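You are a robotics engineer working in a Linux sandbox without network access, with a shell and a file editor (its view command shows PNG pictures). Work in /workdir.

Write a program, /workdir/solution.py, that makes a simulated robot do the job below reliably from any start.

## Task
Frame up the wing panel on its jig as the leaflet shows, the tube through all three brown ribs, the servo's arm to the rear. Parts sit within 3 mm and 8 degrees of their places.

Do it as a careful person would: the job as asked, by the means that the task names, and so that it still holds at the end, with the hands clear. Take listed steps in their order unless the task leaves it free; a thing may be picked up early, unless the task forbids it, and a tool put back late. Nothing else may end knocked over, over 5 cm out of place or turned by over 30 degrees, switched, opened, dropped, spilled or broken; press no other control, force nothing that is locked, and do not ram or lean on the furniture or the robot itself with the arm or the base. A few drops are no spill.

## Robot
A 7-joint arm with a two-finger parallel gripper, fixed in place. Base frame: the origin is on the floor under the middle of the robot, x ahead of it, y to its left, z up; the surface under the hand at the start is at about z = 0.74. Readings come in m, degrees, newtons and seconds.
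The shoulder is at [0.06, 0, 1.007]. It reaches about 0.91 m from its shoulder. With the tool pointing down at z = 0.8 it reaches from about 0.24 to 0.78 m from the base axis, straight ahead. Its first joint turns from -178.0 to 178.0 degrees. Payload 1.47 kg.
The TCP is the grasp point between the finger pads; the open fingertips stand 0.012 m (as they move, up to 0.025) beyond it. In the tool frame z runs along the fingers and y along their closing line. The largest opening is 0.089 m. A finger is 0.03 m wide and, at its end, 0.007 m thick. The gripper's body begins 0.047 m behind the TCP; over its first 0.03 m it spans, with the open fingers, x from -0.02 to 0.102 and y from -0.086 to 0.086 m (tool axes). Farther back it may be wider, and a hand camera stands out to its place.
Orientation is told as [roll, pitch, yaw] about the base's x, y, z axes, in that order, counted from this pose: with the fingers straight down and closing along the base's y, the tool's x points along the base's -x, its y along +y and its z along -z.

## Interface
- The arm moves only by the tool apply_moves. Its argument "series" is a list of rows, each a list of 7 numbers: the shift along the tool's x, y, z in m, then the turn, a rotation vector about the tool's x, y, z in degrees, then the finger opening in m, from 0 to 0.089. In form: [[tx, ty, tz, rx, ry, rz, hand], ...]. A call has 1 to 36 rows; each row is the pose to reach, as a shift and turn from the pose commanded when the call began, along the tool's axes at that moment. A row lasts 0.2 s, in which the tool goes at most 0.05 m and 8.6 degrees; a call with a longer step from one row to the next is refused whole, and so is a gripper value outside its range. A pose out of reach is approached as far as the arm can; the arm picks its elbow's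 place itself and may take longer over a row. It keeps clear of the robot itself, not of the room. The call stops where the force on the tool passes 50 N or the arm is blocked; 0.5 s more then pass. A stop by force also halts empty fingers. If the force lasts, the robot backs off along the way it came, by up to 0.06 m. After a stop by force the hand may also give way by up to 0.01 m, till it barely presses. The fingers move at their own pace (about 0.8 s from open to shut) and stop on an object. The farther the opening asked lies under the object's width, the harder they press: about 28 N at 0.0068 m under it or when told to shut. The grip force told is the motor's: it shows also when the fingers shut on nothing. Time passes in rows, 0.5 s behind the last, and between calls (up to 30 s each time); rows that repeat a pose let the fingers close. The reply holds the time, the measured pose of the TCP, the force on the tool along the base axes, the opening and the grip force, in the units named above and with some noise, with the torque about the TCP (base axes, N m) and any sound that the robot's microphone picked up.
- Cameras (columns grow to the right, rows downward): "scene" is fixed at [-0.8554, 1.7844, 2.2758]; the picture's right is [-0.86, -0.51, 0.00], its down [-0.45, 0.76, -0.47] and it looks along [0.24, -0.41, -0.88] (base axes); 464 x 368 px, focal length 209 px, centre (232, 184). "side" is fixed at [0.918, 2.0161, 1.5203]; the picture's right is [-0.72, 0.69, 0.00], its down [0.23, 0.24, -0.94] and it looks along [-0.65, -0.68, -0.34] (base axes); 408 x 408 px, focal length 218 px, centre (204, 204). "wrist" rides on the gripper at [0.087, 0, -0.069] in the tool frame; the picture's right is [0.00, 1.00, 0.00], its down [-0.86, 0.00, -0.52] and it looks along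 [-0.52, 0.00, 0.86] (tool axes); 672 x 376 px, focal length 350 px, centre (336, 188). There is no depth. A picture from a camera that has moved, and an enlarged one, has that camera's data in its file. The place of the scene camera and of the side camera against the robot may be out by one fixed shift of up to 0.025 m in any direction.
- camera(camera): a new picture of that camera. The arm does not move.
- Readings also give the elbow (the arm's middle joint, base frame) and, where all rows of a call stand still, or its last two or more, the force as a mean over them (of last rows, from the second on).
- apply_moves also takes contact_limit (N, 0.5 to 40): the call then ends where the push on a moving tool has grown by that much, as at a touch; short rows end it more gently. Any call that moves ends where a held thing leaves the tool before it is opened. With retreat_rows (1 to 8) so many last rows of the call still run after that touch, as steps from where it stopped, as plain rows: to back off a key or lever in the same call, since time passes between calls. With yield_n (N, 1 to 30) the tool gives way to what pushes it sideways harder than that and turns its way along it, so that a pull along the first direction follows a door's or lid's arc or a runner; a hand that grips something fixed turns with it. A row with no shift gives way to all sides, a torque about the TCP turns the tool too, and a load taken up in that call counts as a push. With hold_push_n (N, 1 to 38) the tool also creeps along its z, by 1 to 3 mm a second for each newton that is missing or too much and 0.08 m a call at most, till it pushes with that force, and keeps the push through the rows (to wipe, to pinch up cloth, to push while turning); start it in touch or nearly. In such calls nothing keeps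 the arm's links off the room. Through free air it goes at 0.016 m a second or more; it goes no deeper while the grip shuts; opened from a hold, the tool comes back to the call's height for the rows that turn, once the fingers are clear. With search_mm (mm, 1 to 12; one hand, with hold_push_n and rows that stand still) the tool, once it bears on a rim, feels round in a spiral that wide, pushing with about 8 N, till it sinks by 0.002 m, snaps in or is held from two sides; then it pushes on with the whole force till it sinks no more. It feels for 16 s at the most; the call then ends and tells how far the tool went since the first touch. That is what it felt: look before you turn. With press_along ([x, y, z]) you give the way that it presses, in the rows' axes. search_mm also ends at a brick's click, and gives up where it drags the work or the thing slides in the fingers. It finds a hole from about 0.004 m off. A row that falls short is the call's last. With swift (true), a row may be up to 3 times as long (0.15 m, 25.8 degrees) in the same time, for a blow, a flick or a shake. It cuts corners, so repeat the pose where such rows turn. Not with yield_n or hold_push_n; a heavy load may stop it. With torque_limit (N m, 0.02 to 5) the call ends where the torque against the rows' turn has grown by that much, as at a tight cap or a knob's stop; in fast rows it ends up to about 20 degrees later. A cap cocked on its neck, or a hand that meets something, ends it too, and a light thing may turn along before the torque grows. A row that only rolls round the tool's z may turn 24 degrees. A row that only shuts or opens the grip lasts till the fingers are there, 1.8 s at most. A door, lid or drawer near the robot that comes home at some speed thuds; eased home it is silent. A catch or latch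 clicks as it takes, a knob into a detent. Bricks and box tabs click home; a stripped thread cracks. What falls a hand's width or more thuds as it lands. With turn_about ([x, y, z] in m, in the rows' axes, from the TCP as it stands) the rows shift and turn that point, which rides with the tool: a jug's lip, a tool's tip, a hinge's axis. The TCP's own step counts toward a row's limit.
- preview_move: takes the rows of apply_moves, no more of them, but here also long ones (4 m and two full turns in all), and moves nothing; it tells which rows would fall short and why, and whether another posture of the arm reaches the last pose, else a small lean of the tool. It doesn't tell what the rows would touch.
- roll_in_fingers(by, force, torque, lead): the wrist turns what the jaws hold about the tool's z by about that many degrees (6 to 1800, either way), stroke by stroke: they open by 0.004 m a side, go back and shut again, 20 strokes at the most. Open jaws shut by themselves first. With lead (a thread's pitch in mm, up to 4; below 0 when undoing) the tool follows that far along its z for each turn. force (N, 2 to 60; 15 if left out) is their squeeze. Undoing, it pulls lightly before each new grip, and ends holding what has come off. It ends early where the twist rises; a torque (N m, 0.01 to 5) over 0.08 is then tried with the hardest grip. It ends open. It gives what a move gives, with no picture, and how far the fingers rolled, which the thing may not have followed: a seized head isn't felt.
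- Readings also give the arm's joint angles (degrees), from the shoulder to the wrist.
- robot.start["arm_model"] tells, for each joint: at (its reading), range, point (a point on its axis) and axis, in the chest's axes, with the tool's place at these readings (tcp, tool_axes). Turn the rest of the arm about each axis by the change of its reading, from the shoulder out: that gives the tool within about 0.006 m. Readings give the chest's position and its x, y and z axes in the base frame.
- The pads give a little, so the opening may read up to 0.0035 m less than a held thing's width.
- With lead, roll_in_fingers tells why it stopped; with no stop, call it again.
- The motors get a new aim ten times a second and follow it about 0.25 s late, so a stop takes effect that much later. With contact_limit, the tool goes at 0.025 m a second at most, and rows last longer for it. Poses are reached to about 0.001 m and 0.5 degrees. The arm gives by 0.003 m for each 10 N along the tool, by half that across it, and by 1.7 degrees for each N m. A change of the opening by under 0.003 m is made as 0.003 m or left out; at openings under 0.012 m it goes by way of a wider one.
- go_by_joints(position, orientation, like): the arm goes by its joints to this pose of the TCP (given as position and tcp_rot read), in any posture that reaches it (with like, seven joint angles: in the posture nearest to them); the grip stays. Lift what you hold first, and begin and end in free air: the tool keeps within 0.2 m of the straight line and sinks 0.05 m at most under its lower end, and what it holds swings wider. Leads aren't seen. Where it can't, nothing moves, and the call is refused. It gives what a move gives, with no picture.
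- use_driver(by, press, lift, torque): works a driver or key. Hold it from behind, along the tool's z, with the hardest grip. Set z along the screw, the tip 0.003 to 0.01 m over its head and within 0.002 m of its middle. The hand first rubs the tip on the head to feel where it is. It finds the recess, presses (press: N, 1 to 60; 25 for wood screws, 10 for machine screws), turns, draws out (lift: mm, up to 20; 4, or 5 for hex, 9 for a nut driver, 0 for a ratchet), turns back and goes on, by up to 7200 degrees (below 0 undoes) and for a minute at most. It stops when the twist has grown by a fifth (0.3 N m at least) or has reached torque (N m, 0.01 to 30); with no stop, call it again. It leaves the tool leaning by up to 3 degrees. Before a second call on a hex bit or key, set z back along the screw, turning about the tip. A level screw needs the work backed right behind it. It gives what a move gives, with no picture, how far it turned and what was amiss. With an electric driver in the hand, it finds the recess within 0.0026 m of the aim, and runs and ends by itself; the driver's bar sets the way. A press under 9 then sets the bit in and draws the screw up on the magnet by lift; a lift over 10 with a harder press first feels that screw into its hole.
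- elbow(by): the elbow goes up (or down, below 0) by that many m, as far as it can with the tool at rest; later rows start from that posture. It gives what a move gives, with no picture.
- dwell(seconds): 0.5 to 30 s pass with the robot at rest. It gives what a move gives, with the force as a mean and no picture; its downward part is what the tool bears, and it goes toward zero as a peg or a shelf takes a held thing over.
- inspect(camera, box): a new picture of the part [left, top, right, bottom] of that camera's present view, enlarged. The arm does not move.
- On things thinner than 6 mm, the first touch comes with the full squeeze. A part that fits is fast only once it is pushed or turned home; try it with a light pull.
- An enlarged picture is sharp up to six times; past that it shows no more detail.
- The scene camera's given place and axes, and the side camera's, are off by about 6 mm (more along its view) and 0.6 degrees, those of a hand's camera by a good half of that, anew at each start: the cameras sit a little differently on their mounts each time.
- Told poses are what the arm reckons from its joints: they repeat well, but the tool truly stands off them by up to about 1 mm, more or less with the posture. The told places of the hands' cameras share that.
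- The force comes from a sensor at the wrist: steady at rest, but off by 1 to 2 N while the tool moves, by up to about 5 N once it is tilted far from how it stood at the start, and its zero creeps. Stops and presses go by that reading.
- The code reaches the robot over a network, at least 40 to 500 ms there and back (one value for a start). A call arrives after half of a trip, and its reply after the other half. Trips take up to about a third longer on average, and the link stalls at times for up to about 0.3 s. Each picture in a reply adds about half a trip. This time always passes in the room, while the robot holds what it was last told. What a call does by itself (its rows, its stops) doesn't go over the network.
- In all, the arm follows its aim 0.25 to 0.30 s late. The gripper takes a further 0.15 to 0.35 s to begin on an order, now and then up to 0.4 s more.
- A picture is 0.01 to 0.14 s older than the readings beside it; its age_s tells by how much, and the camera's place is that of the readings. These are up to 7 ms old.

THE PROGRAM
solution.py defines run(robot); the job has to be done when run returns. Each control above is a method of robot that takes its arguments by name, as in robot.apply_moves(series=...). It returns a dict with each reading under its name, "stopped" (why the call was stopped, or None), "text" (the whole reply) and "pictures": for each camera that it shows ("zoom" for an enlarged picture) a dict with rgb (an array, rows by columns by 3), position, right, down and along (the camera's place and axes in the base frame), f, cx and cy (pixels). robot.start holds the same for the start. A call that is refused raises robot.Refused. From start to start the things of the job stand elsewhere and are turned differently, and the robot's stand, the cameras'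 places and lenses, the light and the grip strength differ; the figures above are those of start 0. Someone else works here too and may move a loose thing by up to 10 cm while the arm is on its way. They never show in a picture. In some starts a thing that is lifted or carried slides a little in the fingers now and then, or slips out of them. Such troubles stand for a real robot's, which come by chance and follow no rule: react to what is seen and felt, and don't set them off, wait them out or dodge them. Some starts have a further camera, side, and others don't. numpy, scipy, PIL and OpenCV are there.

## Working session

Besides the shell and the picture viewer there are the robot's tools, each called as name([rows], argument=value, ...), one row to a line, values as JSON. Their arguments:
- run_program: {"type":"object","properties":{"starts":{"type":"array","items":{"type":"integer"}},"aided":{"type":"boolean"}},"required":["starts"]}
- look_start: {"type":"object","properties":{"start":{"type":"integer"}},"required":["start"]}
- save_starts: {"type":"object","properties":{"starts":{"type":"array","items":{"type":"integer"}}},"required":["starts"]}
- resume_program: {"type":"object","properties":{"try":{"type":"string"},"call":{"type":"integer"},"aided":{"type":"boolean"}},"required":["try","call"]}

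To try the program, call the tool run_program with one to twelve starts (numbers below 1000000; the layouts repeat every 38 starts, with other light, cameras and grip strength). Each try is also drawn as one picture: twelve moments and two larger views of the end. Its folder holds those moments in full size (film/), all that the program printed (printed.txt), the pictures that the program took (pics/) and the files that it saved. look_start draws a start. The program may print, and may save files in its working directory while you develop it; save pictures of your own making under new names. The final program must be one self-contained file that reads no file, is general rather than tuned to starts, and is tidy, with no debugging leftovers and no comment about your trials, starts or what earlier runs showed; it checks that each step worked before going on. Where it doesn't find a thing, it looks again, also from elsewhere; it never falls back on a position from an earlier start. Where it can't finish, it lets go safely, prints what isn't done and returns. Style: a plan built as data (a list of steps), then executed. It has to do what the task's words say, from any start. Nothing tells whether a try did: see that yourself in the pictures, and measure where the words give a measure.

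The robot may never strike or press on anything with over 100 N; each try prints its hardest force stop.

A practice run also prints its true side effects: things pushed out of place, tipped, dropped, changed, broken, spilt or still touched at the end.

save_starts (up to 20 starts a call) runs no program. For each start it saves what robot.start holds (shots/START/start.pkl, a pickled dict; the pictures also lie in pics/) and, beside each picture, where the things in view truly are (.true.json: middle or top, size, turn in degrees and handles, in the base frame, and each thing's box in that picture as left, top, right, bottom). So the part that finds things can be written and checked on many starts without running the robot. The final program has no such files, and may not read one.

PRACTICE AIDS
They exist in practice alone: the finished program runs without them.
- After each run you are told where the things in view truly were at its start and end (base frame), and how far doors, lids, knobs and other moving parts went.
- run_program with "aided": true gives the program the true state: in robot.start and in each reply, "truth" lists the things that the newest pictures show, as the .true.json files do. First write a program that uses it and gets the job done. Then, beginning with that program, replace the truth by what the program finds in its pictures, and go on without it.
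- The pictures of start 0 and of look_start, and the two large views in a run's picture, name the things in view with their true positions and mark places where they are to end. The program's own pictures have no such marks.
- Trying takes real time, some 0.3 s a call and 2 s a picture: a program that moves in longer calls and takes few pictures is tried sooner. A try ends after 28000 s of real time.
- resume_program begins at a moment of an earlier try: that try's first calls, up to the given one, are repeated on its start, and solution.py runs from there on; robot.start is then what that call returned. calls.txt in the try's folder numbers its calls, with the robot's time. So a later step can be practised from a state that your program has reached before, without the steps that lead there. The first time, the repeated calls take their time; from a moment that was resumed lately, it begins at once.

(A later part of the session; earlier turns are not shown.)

run_program(starts=[39,40,41,45,46,49,50,51,54,55,56,61], aided=true)

```text
start 39: the program ran to its end; ended at 1549 s after 938 calls; force stops 0; side effects: none; picture: runs/020_start39/film.png
truly, at the start (base frame, m): tall slotted spar middle [0.6, -0.366, 0.757], turned 0.0 degrees; root rib middle [0.511, 0.198, 0.761], turned -90.0 degrees; root rib middle [0.676, 0.161, 0.761], turned -90.0 degrees; root rib middle [0.511, 0.087, 0.761], turned -90.0 degrees; wing rib middle [0.511, 0.235, 0.761], turned -90.0 degrees; wing rib middle [0.511, 0.161, 0.761], turned -90.0 degrees; wing rib middle [0.511, 0.124, 0.761], turned -90.0 degrees; wing rib middle [0.676, 0.235, 0.761], turned -90.0 degrees; wing rib middle [0.676, 0.198, 0.761], turned -90.0 degrees; wing rib middle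 [0.676, 0.124, 0.761], turned -90.0 degrees; carbon joiner tube middle [0.47, -0.03, 0.761], turned -90.0 degrees; leading edge strip middle [0.6, -0.468, 0.766], turned 0.0 degrees; trailing edge strip middle [0.6, -0.514, 0.763], turned 0.0 degrees; sunscreen middle [0.465, 0.485, 0.781], turned -100.0 degrees; field tray middle [0.595, 0.53, 0.755], turned 0.0 degrees; stopwatch middle [0.464, 0.566, 0.748], turned -75.0 degrees
truly, at the end (base frame, m): tall slotted spar middle [0.584, -0.139, 0.769], turned -90.0 degrees; root rib middle [0.616, 0.021, 0.773], turned -90.0 degrees; root rib middle [0.616, -0.019, 0.773], turned -90.0 degrees; root rib middle [0.616, -0.059, 0.773], turned -90.0 degrees; wing rib middle [0.616, -0.099, 0.773], turned -90.0 degrees; wing rib middle [0.616, -0.219, 0.773], turned -90.0 degrees; wing rib middle [0.616, -0.259, 0.773], turned -90.0 degrees; wing rib middle [0.616, -0.139, 0.773], turned -90.0 degrees; wing rib middle [0.616, -0.18, 0.773], turned -90.0 degrees; wing rib middle [0.616, -0.299, 0.773], turned -90.0 degrees; leading edge strip middle [0.548, -0.139, 0.768], turned -90.0 degrees; trailing edge strip middle [0.692, -0.14, 0.765], turned -90.0 degrees; green kit board middle [0.6, -0.14, 0.751], turned -90.0 degrees; wing jig middle [0.62, -0.139, 0.759], turned -90.0 degrees; wing panel leaflet middle [0.929, -0.143, 0.873], turned -81.0 degrees
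trailing edge: the fingers did not get hold of it
trailing edge: the fingers did not get hold of it
trailing edge: it is not between the fingers
trailing edge: the fingers did not get hold of it
The wing panel is framed up.

start 40: the program ran to its end; ended at 1413 s after 1076 calls; force stops 0; side effects: none; picture: runs/020_start40/film.png
truly, at the start (base frame, m): tall slotted spar middle [0.65, -0.316, 0.757], turned 0.0 degrees; low slotted spar middle [0.65, -0.35, 0.755], turned 0.0 degrees; wing rib middle [0.726, 0.174, 0.761], turned -90.0 degrees; carbon joiner tube middle [0.52, 0.02, 0.761], turned -90.0 degrees; servo mount middle [0.476, -0.151, 0.759], turned -78.0 degrees; wing servo middle [0.499, -0.238, 0.764], turned 28.0 degrees; carbon top spar middle [0.65, -0.384, 0.762], turned 0.0 degrees; leading edge strip middle [0.65, -0.418, 0.766], turned 0.0 degrees; trailing edge strip middle [0.65, -0.464, 0.763], turned 0.0 degrees; green kit board middle [0.65, -0.09, 0.751], turned -90.0 degrees; wing jig middle [0.67, -0.09, 0.759], turned -90.0 degrees
truly, at the end (base frame, m): tall slotted spar middle [0.635, -0.09, 0.769], turned -90.0 degrees; low slotted spar middle [0.705, -0.09, 0.767], turned -90.0 degrees; root rib middle [0.668, 0.069, 0.773], turned -90.0 degrees; root rib middle [0.668, 0.029, 0.773], turned -90.0 degrees; root rib middle [0.668, -0.011, 0.773], turned -90.0 degrees; wing rib middle [0.668, -0.051, 0.773], turned -90.0 degrees; wing rib middle [0.668, -0.171, 0.773], turned -90.0 degrees; wing rib middle [0.668, -0.21, 0.773], turned -90.0 degrees; wing rib middle [0.668, -0.091, 0.773], turned -90.0 degrees; wing rib middle [0.668, -0.131, 0.773], turned -90.0 degrees; wing rib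 middle [0.668, -0.25, 0.773], turned -90.0 degrees; carbon top spar middle [0.636, -0.089, 0.783], turned -90.0 degrees; leading edge strip middle [0.6, -0.09, 0.768], turned -90.0 degrees; trailing edge strip middle [0.743, -0.09, 0.765], turned -90.0 degrees; green kit board middle [0.651, -0.09, 0.751], turned -90.0 degrees; wing jig middle [0.671, -0.09, 0.759], turned -90.0 degrees
The wing panel is framed up.

start 41: the program ran to its end; ended at 1560 s after 897 calls; force stops 0; side effects: none; picture: runs/020_start41/film.png
truly, at the start (base frame, m): tall slotted spar middle [0.65, -0.266, 0.757], turned 0.0 degrees; low slotted spar middle [0.65, -0.3, 0.755], turned 0.0 degrees; root rib middle [0.561, 0.298, 0.761], turned -90.0 degrees; root rib middle [0.726, 0.261, 0.761], turned -90.0 degrees; root rib middle [0.561, 0.187, 0.761], turned -90.0 degrees; wing rib middle [0.561, 0.335, 0.761], turned -90.0 degrees; wing rib middle [0.561, 0.261, 0.761], turned -90.0 degrees; wing rib middle [0.561, 0.224, 0.761], turned -90.0 degrees; wing rib middle [0.726, 0.335, 0.761], turned -90.0 degrees; wing rib middle [0.726, 0.298, 0.761], turned -90.0 degrees; wing rib middle [0.726, 0.224, 0.761], turned -90.0 degrees; carbon joiner tube middle [0.52, 0.07, 0.761], turned -90.0 degrees; servo mount middle [0.473, -0.114, 0.759], turned -92.0 degrees; carbon top spar middle [0.65, -0.334, 0.762], turned 0.0 degrees; leading edge strip middle [0.65, -0.368, 0.766], turned 0.0 degrees; trailing edge strip middle [0.65, -0.414, 0.763], turned 0.0 degrees
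truly, at the end (base frame, m): tall slotted spar middle [0.633, -0.04, 0.769], turned -90.0 degrees; root rib middle [0.665, 0.12, 0.773], turned -90.0 degrees; root rib middle [0.665, 0.08, 0.773], turned -90.0 degrees; root rib middle [0.665, 0.04, 0.773], turned -90.0 degrees; wing rib middle [0.665, 0.0, 0.773], turned -90.0 degrees; wing rib middle [0.665, -0.12, 0.773], turned -90.0 degrees; wing rib middle [0.665, -0.16, 0.773], turned -90.0 degrees; wing rib middle [0.665, -0.04, 0.773], turned -90.0 degrees; wing rib middle [0.665, -0.08, 0.773], turned -90.0 degrees; wing rib middle [0.665, -0.2, 0.773], turned -90.0 degrees; carbon top spar middle [0.633, -0.039, 0.783], turned -90.0 degrees; leading edge strip middle [0.598, -0.04, 0.768], turned -90.0 degrees; trailing edge strip middle [0.74, -0.041, 0.765], turned -90.0 degrees; green kit board middle [0.65, -0.04, 0.751], turned -90.0 degrees; wing jig middle [0.67, -0.04, 0.759], turned -90.0 degrees; wing panel leaflet middle [0.968, 0.08, 0.873], turned -93.0 degrees
tall spar: it is not between the fingers
tube: it does not go through the ribs
The wing panel is framed up.

start 45: the program ran to its end; ended at 965 s after 708 calls; force stops 0; side effects: none; picture: runs/020_start45/film.png
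truly, at the start (base frame, m): tall slotted spar middle [0.65, -0.266, 0.757], turned 0.0 degrees; low slotted spar middle [0.65, -0.3, 0.755], turned 0.0 degrees; root rib middle [0.561, 0.298, 0.761], turned -90.0 degrees; root rib middle [0.726, 0.261, 0.761], turned -90.0 degrees; root rib middle [0.561, 0.187, 0.761], turned -90.0 degrees; wing rib middle [0.561, 0.335, 0.761], turned -90.0 degrees; wing rib middle [0.561, 0.261, 0.761], turned -90.0 degrees; wing rib middle [0.561, 0.224, 0.761], turned -90.0 degrees; wing rib middle [0.726, 0.335, 0.761], turned -90.0 degrees; wing rib middle [0.726, 0.298, 0.761], turned -90.0 degrees; wing rib middle [0.726, 0.224, 0.761], turned -90.0 degrees; carbon joiner tube middle [0.52, 0.07, 0.761], turned -90.0 degrees; servo mount middle [0.512, -0.1, 0.759], turned -15.0 degrees; wing servo middle [0.529, -0.215, 0.764], turned -153.0 degrees; carbon top spar middle [0.65, -0.334, 0.762], turned 0.0 degrees; leading edge strip middle [0.65, -0.368, 0.766], turned 0.0 degrees
truly, at the end (base frame, m): tall slotted spar middle [0.634, -0.04, 0.769], turned -90.0 degrees; low slotted spar middle [0.704, -0.04, 0.767], turned -90.0 degrees; root rib middle [0.666, 0.12, 0.773], turned -90.0 degrees; root rib middle [0.666, 0.08, 0.773], turned -90.0 degrees; root rib middle [0.666, 0.04, 0.773], turned -90.0 degrees; wing rib middle [0.666, 0.0, 0.773], turned -90.0 degrees; wing rib middle [0.666, -0.12, 0.773], turned -90.0 degrees; wing rib middle [0.666, -0.16, 0.773], turned -90.0 degrees; wing rib middle [0.666, -0.04, 0.773], turned -90.0 degrees; wing rib middle [0.666, -0.08, 0.773], turned -90.0 degrees; carbon joiner tube middle [0.656, 0.099, 0.772], turned -90.0 degrees; servo mount middle [0.668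, -0.1, 0.771], turned -90.0 degrees; wing servo middle [0.67, -0.1, 0.779], turned -90.0 degrees; carbon top spar middle [0.65, -0.334, 0.762], turned 0.0 degrees; leading edge strip middle [0.65, -0.368, 0.766], turned 0.0 degrees; trailing edge strip middle [0.742, -0.04, 0.765], turned -90.0 degrees
trailing edge: the arm did not get through (out of reach)
Could not put in the trailing edge: the arm did not get through (out of reach).
Not done: put in the trailing edge; put in the leading edge; put in the top spar; clear the hand

start 46: the program ran to its end; ended at 1293 s after 815 calls; force stops 0; side effects: none; picture: runs/020_start46/film.png
truly, at the start (base frame, m): tall slotted spar middle [0.6, -0.316, 0.757], turned 0.0 degrees; low slotted spar middle [0.6, -0.35, 0.755], turned 0.0 degrees; root rib middle [0.511, 0.248, 0.761], turned -90.0 degrees; root rib middle [0.676, 0.211, 0.761], turned -90.0 degrees; root rib middle [0.511, 0.137, 0.761], turned -90.0 degrees; wing rib middle [0.511, 0.285, 0.761], turned -90.0 degrees; wing rib middle [0.511, 0.211, 0.761], turned -90.0 degrees; wing rib middle [0.511, 0.174, 0.761], turned -90.0 degrees; wing rib middle [0.676, 0.285, 0.761], turned -90.0 degrees; wing rib middle [0.676, 0.248, 0.761], turned -90.0 degrees; wing rib middle [0.676, 0.174, 0.761], turned -90.0 degrees; carbon joiner tube middle [0.47, 0.02, 0.761], turned -90.0 degrees; servo mount middle [0.456, -0.159, 0.759], turned -139.0 degrees; wing servo middle [0.461, -0.247, 0.764], turned 46.0 degrees; carbon top spar middle [0.6, -0.384, 0.762], turned 0.0 degrees; leading edge strip middle [0.6, -0.418, 0.766], turned 0.0 degrees
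truly, at the end (base frame, m): tall slotted spar middle [0.585, -0.091, 0.769], turned -90.0 degrees; low slotted spar middle [0.655, -0.091, 0.767], turned -90.0 degrees; root rib middle [0.617, 0.029, 0.773], turned -90.0 degrees; root rib middle [0.617, -0.011, 0.773], turned -90.0 degrees; wing rib middle [0.616, -0.051, 0.773], turned -90.0 degrees; wing rib middle [0.616, -0.091, 0.773], turned -90.0 degrees; wing rib middle [0.616, -0.131, 0.773], turned -90.0 degrees; carbon joiner tube middle [0.606, 0.049, 0.772], turned -90.0 degrees; servo mount middle [0.62, -0.151, 0.771], turned -90.0 degrees; wing servo middle [0.622, -0.151, 0.779], turned -90.0 degrees; carbon top spar middle [0.6, -0.384, 0.762], turned 0.0 degrees; leading edge strip middle [0.6, -0.418, 0.766], turned 0.0 degrees; trailing edge strip middle [0.692, -0.091, 0.765], turned -90.0 degrees; wing jig middle [0.621, -0.091, 0.759], turned -90.0 degrees; green kit board middle [0.6, -0.09, 0.751], turned -90.0 degrees; teal mailer front wall middle [0.727, -0.09, 0.596], turned to 0.0 degrees (shut 90.0, open 0.0)
truly, parts that move: teal mailer front wall turns from 90 (shut) to 0 (open) degrees: 0 at the start, 0 to 0 on the way, 0 at the end
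trailing edge: the fingers did not get hold of it
Could not put in the trailing edge: the arm did not get through (out of reach).
Not done: put in the trailing edge; put in the leading edge; put in the top spar; clear the hand

start 49: the program ran to its end; ended at 489 s after 378 calls; force stops 0; side effects: none; picture: runs/020_start49/film.png
truly, at the start (base frame, m): tall slotted spar middle [0.55, -0.366, 0.757], turned 0.0 degrees; low slotted spar middle [0.55, -0.4, 0.755], turned 0.0 degrees; root rib middle [0.461, 0.198, 0.761], turned -90.0 degrees; root rib middle [0.626, 0.161, 0.761], turned -90.0 degrees; root rib middle [0.461, 0.087, 0.761], turned -90.0 degrees; wing rib middle [0.461, 0.235, 0.761], turned -90.0 degrees; wing rib middle [0.461, 0.161, 0.761], turned -90.0 degrees; wing rib middle [0.461, 0.124, 0.761], turned -90.0 degrees; wing rib middle [0.626, 0.235, 0.761], turned -90.0 degrees; wing rib middle [0.626, 0.198, 0.761], turned -90.0 degrees; wing rib middle [0.626, 0.124, 0.761], turned -90.0 degrees; carbon joiner tube middle [0.42, -0.03, 0.761], turned -90.0 degrees; servo mount middle [0.389, -0.288, 0.759], turned 126.0 degrees; wing servo middle [0.376, -0.095, 0.764], turned 113.0 degrees; carbon top spar middle [0.55, -0.434, 0.762], turned 0.0 degrees; leading edge strip middle [0.55, -0.468, 0.766], turned 0.0 degrees
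truly, at the end (base frame, m): tall slotted spar middle [0.533, -0.14, 0.769], turned -90.0 degrees; low slotted spar middle [0.603, -0.139, 0.767], turned -90.0 degrees; root rib middle [0.626, 0.161, 0.761], turned -90.0 degrees; wing rib middle [0.461, 0.235, 0.761], turned -90.0 degrees; wing rib middle [0.626, 0.235, 0.761], turned -90.0 degrees; wing rib middle [0.626, 0.198, 0.761], turned -90.0 degrees; carbon joiner tube middle [0.42, -0.03, 0.761], turned -90.0 degrees; wing servo middle [0.376, -0.095, 0.764], turned 112.0 degrees; carbon top spar middle [0.55, -0.434, 0.762], turned 0.0 degrees; leading edge strip middle [0.55, -0.468, 0.766], turned 0.0 degrees; trailing edge strip middle [0.55, -0.514, 0.763], turned 0.0 degrees; wing jig middle [0.57, -0.139, 0.759], turned -90.0 degrees; green kit board middle [0.55, -0.14, 0.751], turned -90.0 degrees; wing panel leaflet middle [0.862, -0.212, 0.873], turned -95.0 degrees
Could not put in the low spar: it does not sit in its place.
Not done: put in the low spar; put in the pale rib at -160 mm; put in the pale rib at -120 mm; put in the pale rib at -80 mm; put in the pale rib at -40 mm; put in the pale rib at 0 mm; put in the pale rib at 40 mm; put in the brown rib at 80 mm; put in the brown rib at 120 mm; put in the brown rib at 160 mm; put in the tube; put in the servo mount; put in the servo; put in the trailing edge; put in the leading edge; put in the top spar; clear the hand

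start 50: the program ran to its end; ended at 1396 s after 1013 calls; force stops 0; side effects: none; picture: runs/020_start50/film.png
truly, at the start (base frame, m): tall slotted spar middle [0.6, -0.216, 0.757], turned 0.0 degrees; low slotted spar middle [0.6, -0.25, 0.755], turned 0.0 degrees; root rib middle [0.511, 0.348, 0.761], turned -90.0 degrees; root rib middle [0.676, 0.311, 0.761], turned -90.0 degrees; root rib middle [0.511, 0.237, 0.761], turned -90.0 degrees; wing rib middle [0.511, 0.385, 0.761], turned -90.0 degrees; wing rib middle [0.511, 0.311, 0.761], turned -90.0 degrees; wing rib middle [0.511, 0.274, 0.761], turned -90.0 degrees; wing rib middle [0.676, 0.385, 0.761], turned -90.0 degrees; wing rib middle [0.676, 0.348, 0.761], turned -90.0 degrees; wing rib middle [0.676, 0.274, 0.761], turned -90.0 degrees; carbon joiner tube middle [0.47, 0.12, 0.761], turned -90.0 degrees; servo mount middle [0.454, -0.042, 0.759], turned -5.0 degrees; wing servo middle [0.442, -0.147, 0.764], turned -50.0 degrees; carbon top spar middle [0.6, -0.284, 0.762], turned 0.0 degrees; leading edge strip middle [0.6, -0.318, 0.766], turned 0.0 degrees
truly, at the end (base frame, m): tall slotted spar middle [0.583, 0.01, 0.769], turned -90.0 degrees; low slotted spar middle [0.653, 0.01, 0.767], turned -90.0 degrees; root rib middle [0.615, 0.17, 0.773], turned -90.0 degrees; root rib middle [0.615, 0.13, 0.773], turned -90.0 degrees; root rib middle [0.615, 0.09, 0.773], turned -90.0 degrees; wing rib middle [0.615, 0.05, 0.773], turned -90.0 degrees; wing rib middle [0.615, -0.07, 0.773], turned -90.0 degrees; wing rib middle [0.615, -0.11, 0.773], turned -90.0 degrees; wing rib middle [0.615, 0.01, 0.773], turned -90.0 degrees; wing rib middle [0.615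, -0.03, 0.773], turned -90.0 degrees; wing rib middle [0.615, -0.15, 0.773], turned -90.0 degrees; carbon top spar middle [0.583, 0.01, 0.783], turned -90.0 degrees; leading edge strip middle [0.548, 0.009, 0.768], turned -90.0 degrees; trailing edge strip middle [0.691, 0.01, 0.765], turned -90.0 degrees; green kit board middle [0.6, 0.01, 0.751], turned -90.0 degrees; wing jig middle [0.62, 0.01, 0.759], turned -90.0 degrees
trailing edge: the fingers did not get hold of it
The wing panel is framed up.

start 51: the program ran to its end; ended at 1490 s after 1142 calls; force stops 0; side effects: none; picture: runs/020_start51/film.png
truly, at the start (base frame, m): tall slotted spar middle [0.6, -0.266, 0.757], turned 0.0 degrees; low slotted spar middle [0.6, -0.3, 0.755], turned 0.0 degrees; root rib middle [0.511, 0.298, 0.761], turned -90.0 degrees; root rib middle [0.676, 0.261, 0.761], turned -90.0 degrees; root rib middle [0.511, 0.187, 0.761], turned -90.0 degrees; wing rib middle [0.511, 0.335, 0.761], turned -90.0 degrees; wing rib middle [0.511, 0.261, 0.761], turned -90.0 degrees; wing rib middle [0.511, 0.224, 0.761], turned -90.0 degrees; wing rib middle [0.676, 0.335, 0.761], turned -90.0 degrees; wing rib middle [0.676, 0.298, 0.761], turned -90.0 degrees; wing rib middle [0.676, 0.224, 0.761], turned -90.0 degrees; carbon joiner tube middle [0.47, 0.07, 0.761], turned -90.0 degrees; servo mount middle [0.422, 0.017, 0.759], turned -170.0 degrees; wing servo middle [0.421, -0.231, 0.764], turned 175.0 degrees; carbon top spar middle [0.6, -0.334, 0.762], turned 0.0 degrees; leading edge strip middle [0.6, -0.368, 0.766], turned 0.0 degrees
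truly, at the end (base frame, m): tall slotted spar middle [0.584, -0.04, 0.769], turned -90.0 degrees; low slotted spar middle [0.653, -0.044, 0.772], turned -90.0 degrees; root rib middle [0.511, 0.298, 0.761], turned -90.0 degrees; root rib middle [0.676, 0.261, 0.761], turned -90.0 degrees; root rib middle [0.511, 0.187, 0.761], turned -90.0 degrees; wing rib middle [0.511, 0.335, 0.761], turned -90.0 degrees; wing rib middle [0.511, 0.261, 0.761], turned -90.0 degrees; wing rib middle [0.511, 0.224, 0.761], turned -90.0 degrees; wing rib middle [0.676, 0.335, 0.761], turned -90.0 degrees; wing rib middle [0.676, 0.298, 0.761], turned -90.0 degrees; wing rib middle [0.676, 0.224, 0.761], turned -90.0 degrees; carbon joiner tube middle [0.47, 0.07, 0.761], turned -90.0 degrees; servo mount middle [0.422, 0.016, 0.759], turned -170.0 degrees; carbon top spar middle [0.6, -0.334, 0.762], turned 0.0 degrees; leading edge strip middle [0.6, -0.368, 0.766], turned 0.0 degrees; trailing edge strip middle [0.6, -0.414, 0.763], turned 0.0 degrees
Could not put in the low spar: it does not sit in its place.
Not done: put in the low spar; put in the pale rib at -160 mm; put in the pale rib at -120 mm; put in the pale rib at -80 mm; put in the pale rib at -40 mm; put in the pale rib at 0 mm; put in the pale rib at 40 mm; put in the brown rib at 80 mm; put in the brown rib at 120 mm; put in the brown rib at 160 mm; put in the tube; put in the servo mount; put in the servo; put in the trailing edge; put in the leading edge; put in the top spar; clear the hand

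start 54: the program ran to its end; ended at 1596 s after 1277 calls; force stops 0; side effects: none; picture: runs/020_start54/film.png
truly, at the start (base frame, m): tall slotted spar middle [0.307, -0.542, 0.757], turned -45.0 degrees; low slotted spar middle [0.283, -0.566, 0.755], turned -45.0 degrees; root rib middle [0.643, -0.08, 0.761], turned -135.0 degrees; root rib middle [0.733, -0.223, 0.761], turned -135.0 degrees; root rib middle [0.564, -0.158, 0.761], turned -135.0 degrees; wing rib middle [0.669, -0.054, 0.761], turned -135.0 degrees; wing rib middle [0.617, -0.106, 0.761], turned -135.0 degrees; wing rib middle [0.59, -0.132, 0.761], turned -135.0 degrees; wing rib middle [0.786, -0.17, 0.761], turned -135.0 degrees; wing rib middle [0.759, -0.197, 0.761], turned -135.0 degrees; wing rib middle [0.707, -0.249, 0.761], turned -135.0 degrees; carbon joiner tube middle [0.453, -0.212, 0.761], turned -135.0 degrees; servo mount middle [0.297, -0.291, 0.758], turned -69.0 degrees; carbon top spar middle [0.259, -0.59, 0.762], turned -45.0 degrees; leading edge strip middle [0.235, -0.614, 0.766], turned -45.0 degrees; trailing edge strip middle [0.202, -0.646, 0.763], turned -45.0 degrees
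truly, at the end (base frame, m): tall slotted spar middle [0.455, -0.372, 0.769], turned -135.0 degrees; low slotted spar middle [0.505, -0.421, 0.767], turned -135.0 degrees; root rib middle [0.591, -0.281, 0.773], turned -135.0 degrees; root rib middle [0.563, -0.309, 0.773], turned -135.0 degrees; root rib middle [0.535, -0.338, 0.773], turned -135.0 degrees; wing rib middle [0.506, -0.366, 0.773], turned -135.0 degrees; wing rib middle [0.422, -0.451, 0.773], turned -135.0 degrees; wing rib middle [0.393, -0.479, 0.773], turned -135.0 degrees; wing rib middle [0.478, -0.394, 0.773], turned -135.0 degrees; wing rib middle [0.45, -0.422, 0.773], turned -135.0 degrees; wing rib middle [0.365, -0.507, 0.773], turned -135.0 degrees; carbon joiner tube middle [0.57, -0.287, 0.772], turned -135.0 degrees; servo mount middle [0.437, -0.438, 0.771], turned -135.0 degrees; wing servo middle [0.438, -0.44, 0.779], turned -134.0 degrees; carbon top spar middle [0.259, -0.59, 0.762], turned -45.0 degrees; leading edge strip middle [0.235, -0.614, 0.766], turned -45.0 degrees
trailing edge: the fingers did not get hold of it
trailing edge: the fingers did not get hold of it
trailing edge: the fingers did not get hold of it
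Could not put in the trailing edge: the arm did not get through (out of reach).
Not done: put in the trailing edge; put in the leading edge; put in the top spar; clear the hand

start 55: the program ran to its end; ended at 1035 s after 719 calls; force stops 0; side effects: none; picture: runs/020_start55/film.png
truly, at the start (base frame, m): tall slotted spar middle [0.65, -0.316, 0.757], turned 0.0 degrees; low slotted spar middle [0.65, -0.35, 0.755], turned 0.0 degrees; root rib middle [0.561, 0.248, 0.761], turned -90.0 degrees; root rib middle [0.726, 0.211, 0.761], turned -90.0 degrees; root rib middle [0.561, 0.137, 0.761], turned -90.0 degrees; wing rib middle [0.561, 0.285, 0.761], turned -90.0 degrees; wing rib middle [0.561, 0.211, 0.761], turned -90.0 degrees; wing rib middle [0.561, 0.174, 0.761], turned -90.0 degrees; wing rib middle [0.726, 0.285, 0.761], turned -90.0 degrees; wing rib middle [0.726, 0.248, 0.761], turned -90.0 degrees; wing rib middle [0.726, 0.174, 0.761], turned -90.0 degrees; carbon joiner tube middle [0.52, 0.02, 0.761], turned -90.0 degrees; servo mount middle [0.512, -0.186, 0.759], turned 37.0 degrees; wing servo middle [0.537, -0.257, 0.764], turned 74.0 degrees; carbon top spar middle [0.65, -0.384, 0.762], turned 0.0 degrees; leading edge strip middle [0.65, -0.418, 0.766], turned 0.0 degrees
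truly, at the end (base frame, m): tall slotted spar middle [0.635, -0.09, 0.769], turned -90.0 degrees; low slotted spar middle [0.703, -0.14, 0.772], turned -90.0 degrees; root rib middle [0.561, 0.248, 0.761], turned -90.0 degrees; root rib middle [0.726, 0.211, 0.761], turned -90.0 degrees; root rib middle [0.561, 0.137, 0.761], turned -90.0 degrees; wing rib middle [0.561, 0.285, 0.761], turned -90.0 degrees; wing rib middle [0.561, 0.211, 0.761], turned -90.0 degrees; wing rib middle [0.561, 0.174, 0.761], turned -90.0 degrees; wing rib middle [0.726, 0.285, 0.761], turned -90.0 degrees; wing rib middle [0.726, 0.248, 0.761], turned -90.0 degrees; wing rib middle [0.726, 0.174, 0.761], turned -90.0 degrees; carbon joiner tube middle [0.52, 0.02, 0.761], turned -90.0 degrees; carbon top spar middle [0.65, -0.384, 0.762], turned 0.0 degrees; leading edge strip middle [0.65, -0.418, 0.766], turned 0.0 degrees; trailing edge strip middle [0.65, -0.464, 0.763], turned 0.0 degrees; wing jig middle [0.671, -0.09, 0.759], turned -90.0 degrees
low spar: it is not between the fingers
Could not put in the low spar: it does not sit in its place.
Not done: put in the low spar; put in the pale rib at -160 mm; put in the pale rib at -120 mm; put in the pale rib at -80 mm; put in the pale rib at -40 mm; put in the pale rib at 0 mm; put in the pale rib at 40 mm; put in the brown rib at 80 mm; put in the brown rib at 120 mm; put in the brown rib at 160 mm; put in the tube; put in the servo mount; put in the servo; put in the trailing edge; put in the leading edge; put in the top spar; clear the hand

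start 56: the program ran to its end; ended at 1012 s after 749 calls; force stops 0; side effects: none; picture: runs/020_start56/film.png
truly, at the start (base frame, m): tall slotted spar middle [0.65, -0.316, 0.757], turned 0.0 degrees; low slotted spar middle [0.65, -0.35, 0.755], turned 0.0 degrees; root rib middle [0.561, 0.248, 0.761], turned -90.0 degrees; root rib middle [0.726, 0.211, 0.761], turned -90.0 degrees; root rib middle [0.561, 0.137, 0.761], turned -90.0 degrees; wing rib middle [0.561, 0.285, 0.761], turned -90.0 degrees; wing rib middle [0.561, 0.211, 0.761], turned -90.0 degrees; wing rib middle [0.561, 0.174, 0.761], turned -90.0 degrees; wing rib middle [0.726, 0.285, 0.761], turned -90.0 degrees; wing rib middle [0.726, 0.248, 0.761], turned -90.0 degrees; wing rib middle [0.726, 0.174, 0.761], turned -90.0 degrees; carbon joiner tube middle [0.52, 0.02, 0.761], turned -90.0 degrees; servo mount middle [0.467, -0.142, 0.759], turned 155.0 degrees; wing servo middle [0.508, -0.272, 0.764], turned -128.0 degrees; carbon top spar middle [0.65, -0.384, 0.762], turned 0.0 degrees; leading edge strip middle [0.65, -0.418, 0.766], turned 0.0 degrees
truly, at the end (base frame, m): tall slotted spar middle [0.634, -0.09, 0.769], turned -90.0 degrees; low slotted spar middle [0.704, -0.09, 0.767], turned -90.0 degrees; root rib middle [0.666, 0.07, 0.773], turned -89.0 degrees; root rib middle [0.666, 0.03, 0.773], turned -90.0 degrees; root rib middle [0.666, -0.01, 0.773], turned -90.0 degrees; wing rib middle [0.666, -0.05, 0.773], turned -90.0 degrees; wing rib middle [0.666, -0.09, 0.773], turned -90.0 degrees; wing rib middle [0.666, -0.13, 0.773], turned -90.0 degrees; carbon joiner tube middle [0.656, 0.05, 0.772], turned -90.0 degrees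; servo mount middle [0.671, -0.15, 0.771], turned -90.0 degrees; wing servo middle [0.673, -0.15, 0.779], turned -90.0 degrees; carbon top spar middle [0.65, -0.384, 0.762], turned 0.0 degrees; leading edge strip middle [0.65, -0.418, 0.766], turned 0.0 degrees; trailing edge strip middle [0.741, -0.089, 0.765], turned -90.0 degrees; wing jig middle [0.671, -0.09, 0.759], turned -90.0 degrees; green kit board middle [0.65, -0.09, 0.751], turned -90.0 degrees
trailing edge: it is not between the fingers
trailing edge: the arm did not get through (out of reach)
Could not put in the trailing edge: the arm did not get through (out of reach).
Not done: put in the trailing edge; put in the leading edge; put in the top spar; clear the hand

start 61: the program ran to its end; ended at 1285 s after 889 calls; force stops 0; side effects: none; picture: runs/020_start61/film.png
truly, at the start (base frame, m): tall slotted spar middle [0.65, -0.316, 0.757], turned 0.0 degrees; low slotted spar middle [0.65, -0.35, 0.755], turned 0.0 degrees; root rib middle [0.561, 0.248, 0.761], turned -90.0 degrees; root rib middle [0.726, 0.211, 0.761], turned -90.0 degrees; root rib middle [0.561, 0.137, 0.761], turned -90.0 degrees; wing rib middle [0.561, 0.285, 0.761], turned -90.0 degrees; wing rib middle [0.561, 0.211, 0.761], turned -90.0 degrees; wing rib middle [0.561, 0.174, 0.761], turned -90.0 degrees; wing rib middle [0.726, 0.285, 0.761], turned -90.0 degrees; wing rib middle [0.726, 0.248, 0.761], turned -90.0 degrees; wing rib middle [0.726, 0.174, 0.761], turned -90.0 degrees; carbon joiner tube middle [0.52, 0.02, 0.761], turned -90.0 degrees; servo mount middle [0.478, -0.127, 0.759], turned -80.0 degrees; wing servo middle [0.534, -0.228, 0.764], turned 135.0 degrees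; carbon top spar middle [0.65, -0.384, 0.762], turned 0.0 degrees; leading edge strip middle [0.65, -0.418, 0.766], turned 0.0 degrees
truly, at the end (base frame, m): tall slotted spar middle [0.635, -0.09, 0.769], turned -90.0 degrees; low slotted spar middle [0.705, -0.09, 0.767], turned -90.0 degrees; root rib middle [0.667, 0.07, 0.773], turned -90.0 degrees; root rib middle [0.667, 0.03, 0.773], turned -90.0 degrees; root rib middle [0.667, -0.01, 0.773], turned -90.0 degrees; wing rib middle [0.667, -0.05, 0.773], turned -90.0 degrees; wing rib middle [0.667, -0.17, 0.773], turned -90.0 degrees; wing rib middle [0.667, -0.21, 0.773], turned -90.0 degrees; wing rib middle [0.667, -0.09, 0.773], turned -90.0 degrees; wing rib middle [0.667, -0.13, 0.773], turned -90.0 degrees; wing rib middle [0.667, -0.25, 0.773], turned -90.0 degrees; carbon top spar middle [0.634, -0.089, 0.783], turned -90.0 degrees; leading edge strip middle [0.599, -0.09, 0.768], turned -90.0 degrees; trailing edge strip middle [0.742, -0.09, 0.765], turned -90.0 degrees; green kit board middle [0.65, -0.09, 0.751], turned -90.0 degrees; wing jig middle [0.671, -0.09, 0.759], turned -90.0 degrees
pale rib at 40 mm: it is not between the fingers
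trailing edge: the fingers did not get hold of it
trailing edge: the fingers did not get hold of it
The wing panel is framed up.
```

```bash
cd /workdir/runs; for s in 39 40 41 45 46 49 50 51 54 55 56 61; do echo "$s: $(grep -c . 020_start$s/log.txt) $(grep DONE 020_start$s/log.txt | tail -1)  SINKS: $(grep -E 'SINK|DONE' 020_start$s/log.txt | awk '{printf "%s", ($1=="SINK") ? sprintf("%.0f ",$2) : "| "}')"; done; grep -E "AT low|SINK|GRASP|fit\[" 020_start49/log.txt | cut -c1-170 | head -60
```

```text
39: 569 DONE top spar t 1540 real 3129  SINKS: 0 | 6 4 4 1 | 0 | 1 | -0 | 0 | -0 | 1 | 1 | 1 | 0 | | 0 1 | 1 1 10 10 1 | 3 | 1 | 1 | 
40: 743 DONE top spar t 1406 real 3203  SINKS: 8 5 9 9 -0 | 9 0 | 1 | 1 | -0 | 0 | -0 | 0 | 0 | -0 | -0 | | 3 -0 1 11 14 10 11 -0 | 0 | 10 10 10 9 9 10 10 10 3 | 15 -0 | 6 6 6 6 5 6 6 6 0 | 
41: 534 DONE top spar t 1550 real 3154  SINKS: -0 | 1 | 3 3 3 3 3 3 | 1 | -0 | 1 | 1 | 1 | 2 | 0 | 0 | -2 | 1 | 0 | 2 | -1 | 0 | 
45: 443 DONE servo t 896 real 1906  SINKS: 1 | 6 1 | 0 | 1 | 0 -2 -0 | -0 | 0 | 0 | 0 | 1 | 0 | | 0 | 1 | 3 
46: 519 DONE servo t 1142 real 2375  SINKS: 0 | 4 4 4 4 -0 | -0 | 1 | 1 -1 | 0 | 0 | 0 | 0 | 1 | 1 | | 1 1 | -0 | 8 8 8 8 3 
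49: 244 DONE tall spar t 108 real 154  SINKS: 0 | 4 5 0 2 4 4 4 4 4 4 4 -0 1 1 
50: 670 DONE top spar t 1388 real 2840  SINKS: 3 3 3 -1 | 5 5 4 4 4 4 4 9 9 4 4 4 5 5 9 9 0 | 1 | 1 | -0 | 1 | -0 | 0 | 1 | 1 | 1 | | -0 1 | 0 | 3 | 0 | 0 | 
51: 947 DONE tall spar t 697 real 1758  SINKS: 4 4 4 4 4 4 4 4 4 4 -0 4 4 4 4 4 4 4 4 9 -0 4 4 4 4 4 4 4 4 9 4 0 | 1 5 5 5 5 5 5 5 5 5 5 4 4 4 4 4 4 4 4 9 4 4 4 4 4 4 4 4 4 4 4 4 4 5 4 5 4 5 4 5 4 
54: 939 DONE servo t 1484 real 3371  SINKS: 0 | 4 4 4 4 4 4 0 4 4 4 3 3 4 3 3 3 2 1 4 4 4 4 4 4 9 4 4 4 4 4 4 4 4 4 4 0 | 10 9 9 9 9 9 | 1 | 1 | 1 | 1 | -0 | 1 | 1 | 0 | | -1 0 | 1 | 3 
55: 577 DONE tall spar t 117 real 163  SINKS: 0 | 3 4 3 4 3 3 3 3 4 3 4 4 3 3 4 3 4 3 3 3 3 3 4 3 3 3 3 3 3 3 3 4 4 3 4 3 3 3 3 3 
56: 490 DONE servo t 868 real 1859  SINKS: 1 | 6 5 5 5 5 0 | 0 | 0 | 0 | 0 | -0 | -1 | 1 | 1 | 0 | | -0 | 0 | 8 8 8 8 3 
61: 540 DONE top spar t 1278 real 2634  SINKS: 1 | 6 6 6 6 6 1 | 0 | 1 | 2 | 1 | 0 | 1 | 0 | 1 | 0 | | 1 | 1 | 4 -0 | 5 0 | 1 | 
   fit[measure] n16 0.96 649 [ 0.14  0.22  0.14  0.05 -0.06  0.01] T-m [ 0.6  0.9 -0.4] yaw 0.0 tilt 0
   GRASP [-20.   0.   3.] yaw 0 (0, 14)
   fit[take] n17 0.99 485 [ 0.01  0.08  0.02 -0.    0.01 -0.  ] T-m [ 0.6  0.8 -0.5] yaw 0.0 tilt 0
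   fit[sight] n18 1.00 173 [-0.   -0.48  0.    0.   -0.   -0.04] T-m [ 0.6  0.7 -0.2] yaw -90.0 tilt 0
   SINK 0.4
   fit[measure] n22 0.93 347 [ 0.03  0.16  0.3   0.6  -0.22  0.01] T-m [ 1.  -0.6 -0.6] yaw -90.0 tilt 0
   fit[measure] n26 0.94 459 [-0.11  0.29  0.18  0.49 -0.11  0.  ] T-m [ 0.8  0.8 -0.5] yaw 0.0 tilt 0
   AT low spar t 118 err 488.6 [ -20.03 -260.24  -11.3     0.45   -0.04   -0.  ] 
   GRASP [-20.   0.   3.] yaw 0 (0, 14)
   fit[take] n27 0.89 402 [ 0.01  0.07  0.02  0.02  0.01 -0.07] T-m [ 0.8  0.8 -0.5] yaw 0.0 tilt 0
   fit[sight] n28 0.98 196 [-0.   -0.48  0.    0.   -0.   -0.06] T-m [ 0.8  0.6 -0.4] yaw -90.0 tilt 1
   SINK 4.5
   SINK 4.7
   SINK 0.4
   fit[measure] n32 0.96 364 [-0.18 -0.14  0.6   1.05 -0.13  0.27] T-m [ 0.8 -1.1 -0.8] yaw -90.0 tilt 0
   AT low spar t 201 err 2.9 [ 34.11   2.65   0.87   1.05   0.1  -90.01] [-2.65  0.11  0.87  1.05  0.1  -0.01]
   GRASP [-20.   0.   3.] yaw 0 (0, 14)
   fit[take] n33 0.68 338 [-0.    0.29  0.01  0.06  0.   -0.33] T-m [ 0.5 -1.2 -0.8] yaw -90.0 tilt 0
   fit[sight] n34 0.96 192 [-0.   -0.46  0.    0.   -0.   -0.03] T-m [ 0.8 -0.2 -0.6] yaw -90.0 tilt 0
   SINK 1.5
   fit[measure] n38 0.96 363 [-0.05  0.18 -1.43  1.51  0.36  0.07] T-m [ 0.1 -0.8 -0.1] yaw -90.0 tilt 0
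   AT low spar t 247 err 2.6 [ 34.09   2.4    0.34   1.24   0.19 -89.98] [-2.4   0.09  0.34  1.24  0.19  0.02]
   GRASP [-20.   0.   3.] yaw 0 (0, 14)
   fit[take] n39 0.60 301 [-0.    0.    0.01  0.06  0.   -0.34] T-m [ 0.1 -0.8 -0.1] yaw -90.0 tilt 0
   fit[sight] n40 0.98 196 [ 0.   -0.47  0.    0.   -0.   -0.04] T-m [0.9 0.2 0.2] yaw -90.0 tilt 0
   SINK 3.8
   SINK 3.6
   SINK 3.6
   SINK 3.8
   SINK 3.5
   SINK 3.8
   SINK 3.5
   SINK -0.5
   fit[measure] n44 0.96 367 [ 0.04  0.43  1.64  1.26 -0.52  0.03] T-m [ 0.2 -0.5 -1. ] yaw -90.0 tilt 0
   AT low spar t 397 err 2.5 [ 34.1    2.17   0.99   1.36  -0.04 -90.02] [-2.17  0.1   0.99  1.36 -0.04 -0.02]
   GRASP [-20.   0.   3.] yaw 0 (0, 14)
   fit[take] n45 0.70 340 [-0.   -0.04  0.02  0.06  0.01 -0.14] T-m [ 0.2 -0.5 -1. ] yaw -90.0 tilt 0
   fit[sight] n46 0.97 194 [-0.   -0.48  0.    0.   -0.   -0.04] T-m [ 0.7 -0.1 -1.3] yaw -90.0 tilt 0
   SINK 1.3
   fit[measure] n50 0.96 366 [-1.44  0.18 -0.11  1.39 -0.12  0.05] T-m [ 0.2 -2.  -1. ] yaw -90.0 tilt 0
   AT low spar t 442 err 3.9 [ 34.07   3.73   1.15   1.38   0.01 -90.  ] [-3.73  0.07  1.15  1.38  0.01  0.  ]
   GRASP [-20.   0.   3.] yaw 0 (0, 14)
   fit[take] n51 0.96 266 [ 0.   -0.22 -0.   -0.01  0.    0.04] T-m [ 0.4 -2.  -1. ] yaw -90.0 tilt 0
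   fit[sight] n52 1.00 197 [-0.   -0.5   0.    0.   -0.   -0.01] T-m [ 0.4 -1.3 -0.9] yaw -90.0 tilt 0
   SINK 1.4
   fit[measure] n56 0.95 360 [ 0.03  0.24 -0.84  1.18 -0.29  0.07] T-m [ 0.1 -2.2 -0.6] yaw -90.0 tilt 0
   AT low spar t 489 err 3.9 [ 34.1    3.74   0.6    1.2    0.19 -89.98] [-3.74  0.1   0.6   1.2   0.19  0.02]
```

```bash
cd /workdir/runs; sed -n 1,75p 020_start51/log.txt | cut -c1-150
```

```text
JIG [618.18 -41.64 761.07  -0.05   0.22  -0.07] [-2.18  1.55 -0.39 -0.16 -0.18 -0.33] [0.96 1.   1.05]
BROWN [array([-109.,  227.]), array([ 56., 301.]), array([-109.,  338.])]
   fit[measure] n16 0.96 670 [ 0.34  0.31 -0.02 -0.09 -0.07  0.02] T-m [ 1.8  1.3 -0.3] yaw 0.0 tilt 0
   AT tall spar t 54 err 428.5 [ -19.73 -226.11  -11.35   -0.18   -0.02   -0.01] 
   GRASP [-20.   0.   3.] yaw 0 (0, 14)
   fit[take] n17 1.00 455 [ 0.    0.09  0.02  0.03  0.01 -0.05] T-m [ 1.8  1.2 -0.3] yaw 0.0 tilt 0
    tips c [ -39.24 -226.37   -3.87] F [-0.1  -0.1   0.    0.03 -0.01  0.  ] w 13.6 
    tips c [ -39.63 -225.58   -9.47] F [-0.2  -0.1   0.1   0.03 -0.02  0.01] w 13.6 
   fit[sight] n18 1.00 165 [-0.   -0.71  0.    0.   -0.   -0.08] T-m [ 1.8  0.4 -0.1] yaw -90.0 tilt 0
   jig[sight] 0.95 363 [ 0.06 -0.02 -0.27 -0.01  0.    0.02]
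    part c [-36.59  -1.01  13.49] F [ 0.   -0.12 -0.05  0.    0.02  0.01] w 2.7 
    part c [-35.82   0.18  11.78] F [ 0.02 -0.28 -0.18  0.01  0.03  0.  ] w 2.7 
    part   [-35.82   0.19   9.88] F [ 0.    0.33 -0.18 -0.04 -0.04  0.01] w 2.7 
    part   [-35.54   0.14   8.32] F [ 0.39  0.43  0.97 -0.1  -0.05 -0.02] w 2.7 
    part   [-35.54   0.05   6.56] F [ 0.3   0.78  1.31 -0.3  -0.05 -0.04] w 2.7 
    part   [-35.24   0.75   6.06] F [-0.17 -0.34  1.59 -0.32 -0.04 -0.04] w 2.7 
    part   [-35.03   1.76   4.26] F [-0.47  0.07  2.3  -0.25 -0.02 -0.05] w 2.7 
    part   [-34.83   1.8    4.23] F [-2.44  0.09  6.74 -0.2   0.04 -0.05] w 2.7 
    part   [-34.68   1.85   4.19] F [-1.67  0.    7.84 -0.23  0.   -0.05] w 2.7 
    part   [-34.58   1.85   4.09] F [-2.59  0.05  9.8  -0.17  0.03 -0.05] w 2.7 
    part   [-36.42   1.5    4.25] F [ 2.16  0.97  0.66 -0.11 -0.05 -0.13] w 3.2 
   SINK 4.3
    part c [-36.72   0.08  14.99] F [-0.12  0.25 -0.31 -0.01 -0.05  0.  ] w 2.7 
    part c [-35.42  -1.31  11.38] F [ 0.08  0.27 -0.15 -0.02 -0.03  0.01] w 2.7 
    part   [-35.51  -1.41   9.28] F [-0.19  0.09 -0.09 -0.01 -0.02 -0.01] w 2.7 
    part   [-35.31  -0.21   7.28] F [-0.03  0.06  0.02 -0.02  0.02  0.  ] w 2.7 
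    part   [-35.93  -1.41   5.28] F [ 0.3  -0.03 -0.03  0.04 -0.05 -0.08] w 3.2 
    part   [-35.83  -0.2    4.05] F [-0.15 -0.33  1.53  0.01 -0.02  0.  ] w 2.7 
    part   [-35.73  -0.2    4.05] F [-1.37  0.08  4.59  0.01  0.04 -0.08] w 2.7 
    part   [-35.43  -0.3    3.95] F [-3.09  0.33  8.27 -0.05  0.06  0.  ] w 2.7 
    part   [-36.26  -0.26   4.01] F [ 0.91 -0.15  0.56 -0.04  0.   -0.1 ] w 3.2 
   SINK 4.2
    part c [-35.34  -0.56  14.12] F [-0.16  0.13 -0.17 -0.01  0.    0.  ] w 2.7 
    part c [-35.48  -0.21  11.59] F [-0.03  0.02 -0.07  0.    0.02 -0.01] w 2.7 
    part   [-35.37  -0.16   9.53] F [-0.37  0.2  -0.06 -0.04 -0.07  0.01] w 2.7 
    part   [-35.36  -0.26   7.53] F [-0.23  0.19  0.03 -0.05 -0.04  0.01] w 2.7 
    part   [-35.31   0.64   5.53] F [-0.3   0.27  0.07 -0.08 -0.03  0.01] w 2.7 
    part   [-35.17  -0.51   4.29] F [-0.42  0.24  1.26 -0.25 -0.03  0.03] w 2.7 
    part   [-35.    -0.61   3.89] F [-2.65 -0.28  5.95 -0.26  0.04  0.06] w 2.7 
    part   [-34.86  -0.61   3.89] F [-3.15 -0.21  6.8  -0.26  0.05  0.06] w 2.7 
    part   [-34.77  -0.56   3.85] F [-3.05  0.92  9.67 -0.19  0.03  0.07] w 2.7 
    part   [-36.13   0.19   3.72] F [ 0.32  0.15  0.74 -0.11 -0.03 -0.07] w 3.2 
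   SINK 4.2
    part c [-36.06   1.09  13.55] F [-0.11 -0.04  0.05 -0.01 -0.01  0.01] w 2.7 
    part c [-35.71   0.34  11.33] F [-0.07  0.18  0.04 -0.01  0.02  0.02] w 2.7 
    part   [-35.61   1.34  10.23] F [-0.01 -0.25 -0.04  0.01 -0.03  0.  ] w 2.7 
    part   [-36.55   0.54   8.02] F [ 0.31 -0.14 -0.03 -0.01 -0.04 -0.04] w 2.7 
    part   [-36.44   0.4    5.86] F [ 0.23 -0.24 -0.21  0.02 -0.04 -0.04] w 2.7 
    part   [-35.74   0.34   4.15] F [-0.18 -0.23  0.75  0.14 -0.03  0.  ] w 2.7 
    part   [-35.69   1.04   3.95] F [ 0.27 -1.25  2.89  0.18 -0.05 -0.04] w 2.7 
    part   [-35.4    1.14   3.86] F [-3.34 -0.52  8.09  0.15  0.04  0.  ] w 2.7 
    part   [-36.34   1.39   4.09] F [ 0.2  -0.22  0.62  0.1  -0.04 -0.04] w 2.7 
   SINK 4.2
    part c [-36.43   0.53  13.48] F [ 0.02 -0.18 -0.05  0.02 -0.05 -0.01] w 2.7 
    part c [-37.3   -0.06  11.82] F [ 0.31 -0.23 -0.05  0.03 -0.02 -0.04] w 2.7 
    part   [-36.93   0.04   9.82] F [-0.13 -0.04  0.04  0.   -0.07 -0.04] w 2.7 
    part   [-36.31  -0.06   7.82] F [ 0.48  0.12  0.38  0.   -0.03 -0.1 ] w 3.2 
    part   [-37.1   -0.01   6.28] F [ 1.23  0.    0.53  0.09 -0.04 -0.18] w 3.2 
    part   [-36.7   -0.11   4.08] F [ 0.86  0.02  0.77  0.09 -0.06 -0.13] w 3.2 
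    part   [-36.25  -0.06   3.95] F [-0.7   0.1   4.13  0.03 -0.01 -0.14] w 3.2 
    part   [-36.2   -0.11   3.88] F [-0.47 -0.01  5.67 -0.01 -0.04 -0.11] w 3.2 
    part   [-36.1   -0.11   3.88] F [-1.27  0.11  7.59  0.06 -0.01 -0.02] w 3.2 
    part   [-36.1   -0.01   3.78] F [-3.    0.33 11.44 -0.05  0.06 -0.12] w 3.2 
    part   [-37.42  -0.01   3.88] F [ 1.64 -0.24  0.33  0.03 -0.07 -0.23] w 3.2 
   SINK 4.1
    part c [-36.56  -2.07  13.82] F [-0.31  0.1   0.01 -0.03 -0.01  0.03] w 2.7 
    part c [-36.53  -1.82  11.55] F [-0.45 -0.08  0.14 -0.01 -0.03  0.03] w 2.7 
    part   [-35.69  -0.97   9.82] F [-0.18  0.2   0.37  0.1   0.04  0.06] w 2.7 
    part   [-36.15  -1.41   7.49] F [ 0.34  0.07 -0.01 -0.04  0.03  0.  ] w 2.7 
    part   [-36.14  -1.51   5.29] F [ 0.2  -0.1  -0.1   0.02  0.02  0.  ] w 2.7 
    part   [-36.03  -1.41   4.29] F [ 0.19 -0.08 -0.05  0.01  0.01  0.  ] w 2.7 
    part   [-35.63  -1.51   3.89] F [-1.75  0.15  4.08 -0.04  0.03  0.01] w 2.7 
    part   [-35.54  -1.51   3.79] F [-1.06  0.12  5.31  0.01  0.02  0.03] w 2.7 
    part   [-35.44  -1.5    3.79] F [-1.91  0.18  7.23 -0.02  0.03  0.02] w 2.7 
    part   [-35.44  -1.6    3.79] F [-2.92  0.28  9.24 -0.09  0.04  0.01] w 2.7 
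```

```bash
cd /workdir/runs; for s in 39 40 41 45 46 49 50 51 54 55 56 61; do echo "== $s"; awk '/DONE low spar/{exit} /part/{l2=l1;l1=$0} /SINK/{if ($2<2.5) print l2}' 020_start$s/log.txt | cut -c1-100; done
```

```text
== 39
    part   [-34.8   -1.4    0.38] F [-1.89  0.65  7.9  -0.2   0.06 -0.01] w 3.0 
    part   [34.85  0.72  0.44] F [-0.85  0.23  6.78  0.19  0.01  0.05] w 3.0 
== 40
    part   [-36.95  -0.85  -0.16] F [-2.73  0.89  5.47 -0.21  0.1   0.01] w 2.8 
    part   [32.93  0.28 -0.32] F [-2.28 -2.33  5.59  0.08  0.13 -0.01] w 2.8 
== 41
    part   [-34.99  -1.03   0.14] F [ 0.55  0.25  5.39 -0.25 -0.06  0.01] w 2.7 
    part   [35.09 -1.31  0.99] F [-1.93  0.87  5.35 -0.08  0.1  -0.07] w 2.7 
== 45
    part   [-36.16  -0.86   0.54] F [-2.73 -0.23  5.89 -0.13  0.13 -0.02] w 2.9 
    part   [34.14 -0.88  0.93] F [-2.22  0.53  5.39 -0.18  0.11  0.04] w 2.9 
== 46
    part   [-36.62  -0.27  -0.22] F [-3.61  0.73  6.16  0.01  0.07  0.03] w 2.7 
    part   [33.64 -0.26 -0.45] F [-1.95  0.47  6.43  0.21  0.06 -0.01] w 2.7 
== 49
    part   [-35.26   1.82  -0.05] F [-2.56  0.77  7.32  0.24  0.02  0.01] w 2.7 
    part   [34.46  3.09  0.12] F [-2.74  0.32  7.56 -0.09  0.11  0.12] w 3.2 
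    part   [33.96  2.83  1.24] F [-1.64 -0.36  6.43  0.17  0.05 -0.02] w 2.7 
    part   [33.54  2.57 -0.75] F [-0.71  0.72  6.35  0.21  0.03  0.  ] w 2.7 
    part   [33.98  2.12  1.03] F [-1.01  0.32  5.52 -0.06  0.06 -0.01] w 2.7 
    part   [34.04  4.34  0.91] F [-1.94  0.66  6.43  0.15  0.06  0.  ] w 2.7 
== 50
    part   [-35.17   1.06  -1.46] F [-0.18 -0.3   5.21  0.01  0.04  0.02] w 2.9 
    part   [35.49  1.13  0.08] F [-2.22 -0.11  5.97  0.16  0.07 -0.02] w 2.9 
== 51
    part   [-35.16   2.53  -0.54] F [-2.03  1.27  6.44  0.14  0.05 -0.01] w 2.7 
    part   [-35.33   2.51  -0.65] F [-2.18  0.34  6.43  0.09  0.06  0.  ] w 2.7 
    part   [-35.24   2.04  -0.15] F [-1.09 -0.2   6.25  0.16  0.07  0.01] w 2.7 
    part   [34.5   3.35  0.63] F [-1.92 -0.25  6.2   0.18  0.01  0.09] w 2.7 
== 54
    part   [-36.28   0.34  -0.15] F [-1.84  2.23  6.3  -0.02  0.04  0.06] w 3.2 
    part   [33.93  2.74 -0.25] F [-3.6   2.76  6.24  0.    0.1  -0.02] w 2.7 
    part   [33.67  2.6   0.35] F [-1.78  1.13  5.74  0.17 -0.04  0.01] w 2.7 
    part   [33.84  2.19 -0.44] F [-0.78  0.91  6.17  0.24 -0.11 -0.02] w 2.7 
== 55
    part   [-35.2    0.04  -0.09] F [-2.13 -0.57  6.84 -0.06  0.09 -0.05] w 2.9 
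== 56
    part   [-36.25  -1.92   0.73] F [-2.77  0.86  5.92 -0.24  0.06 -0.01] w 2.7 
    part   [34.01 -1.9   0.39] F [-1.64  0.67  5.56 -0.24  0.03  0.03] w 2.7 
== 61
    part   [-35.35  -1.81   0.46] F [-2.45  1.49  5.99 -0.05  0.16  0.01] w 2.9 
    part   [34.75 -1.91  0.53] F [-3.1   0.74  6.51 -0.03  0.05 -0.14] w 3.2 
```

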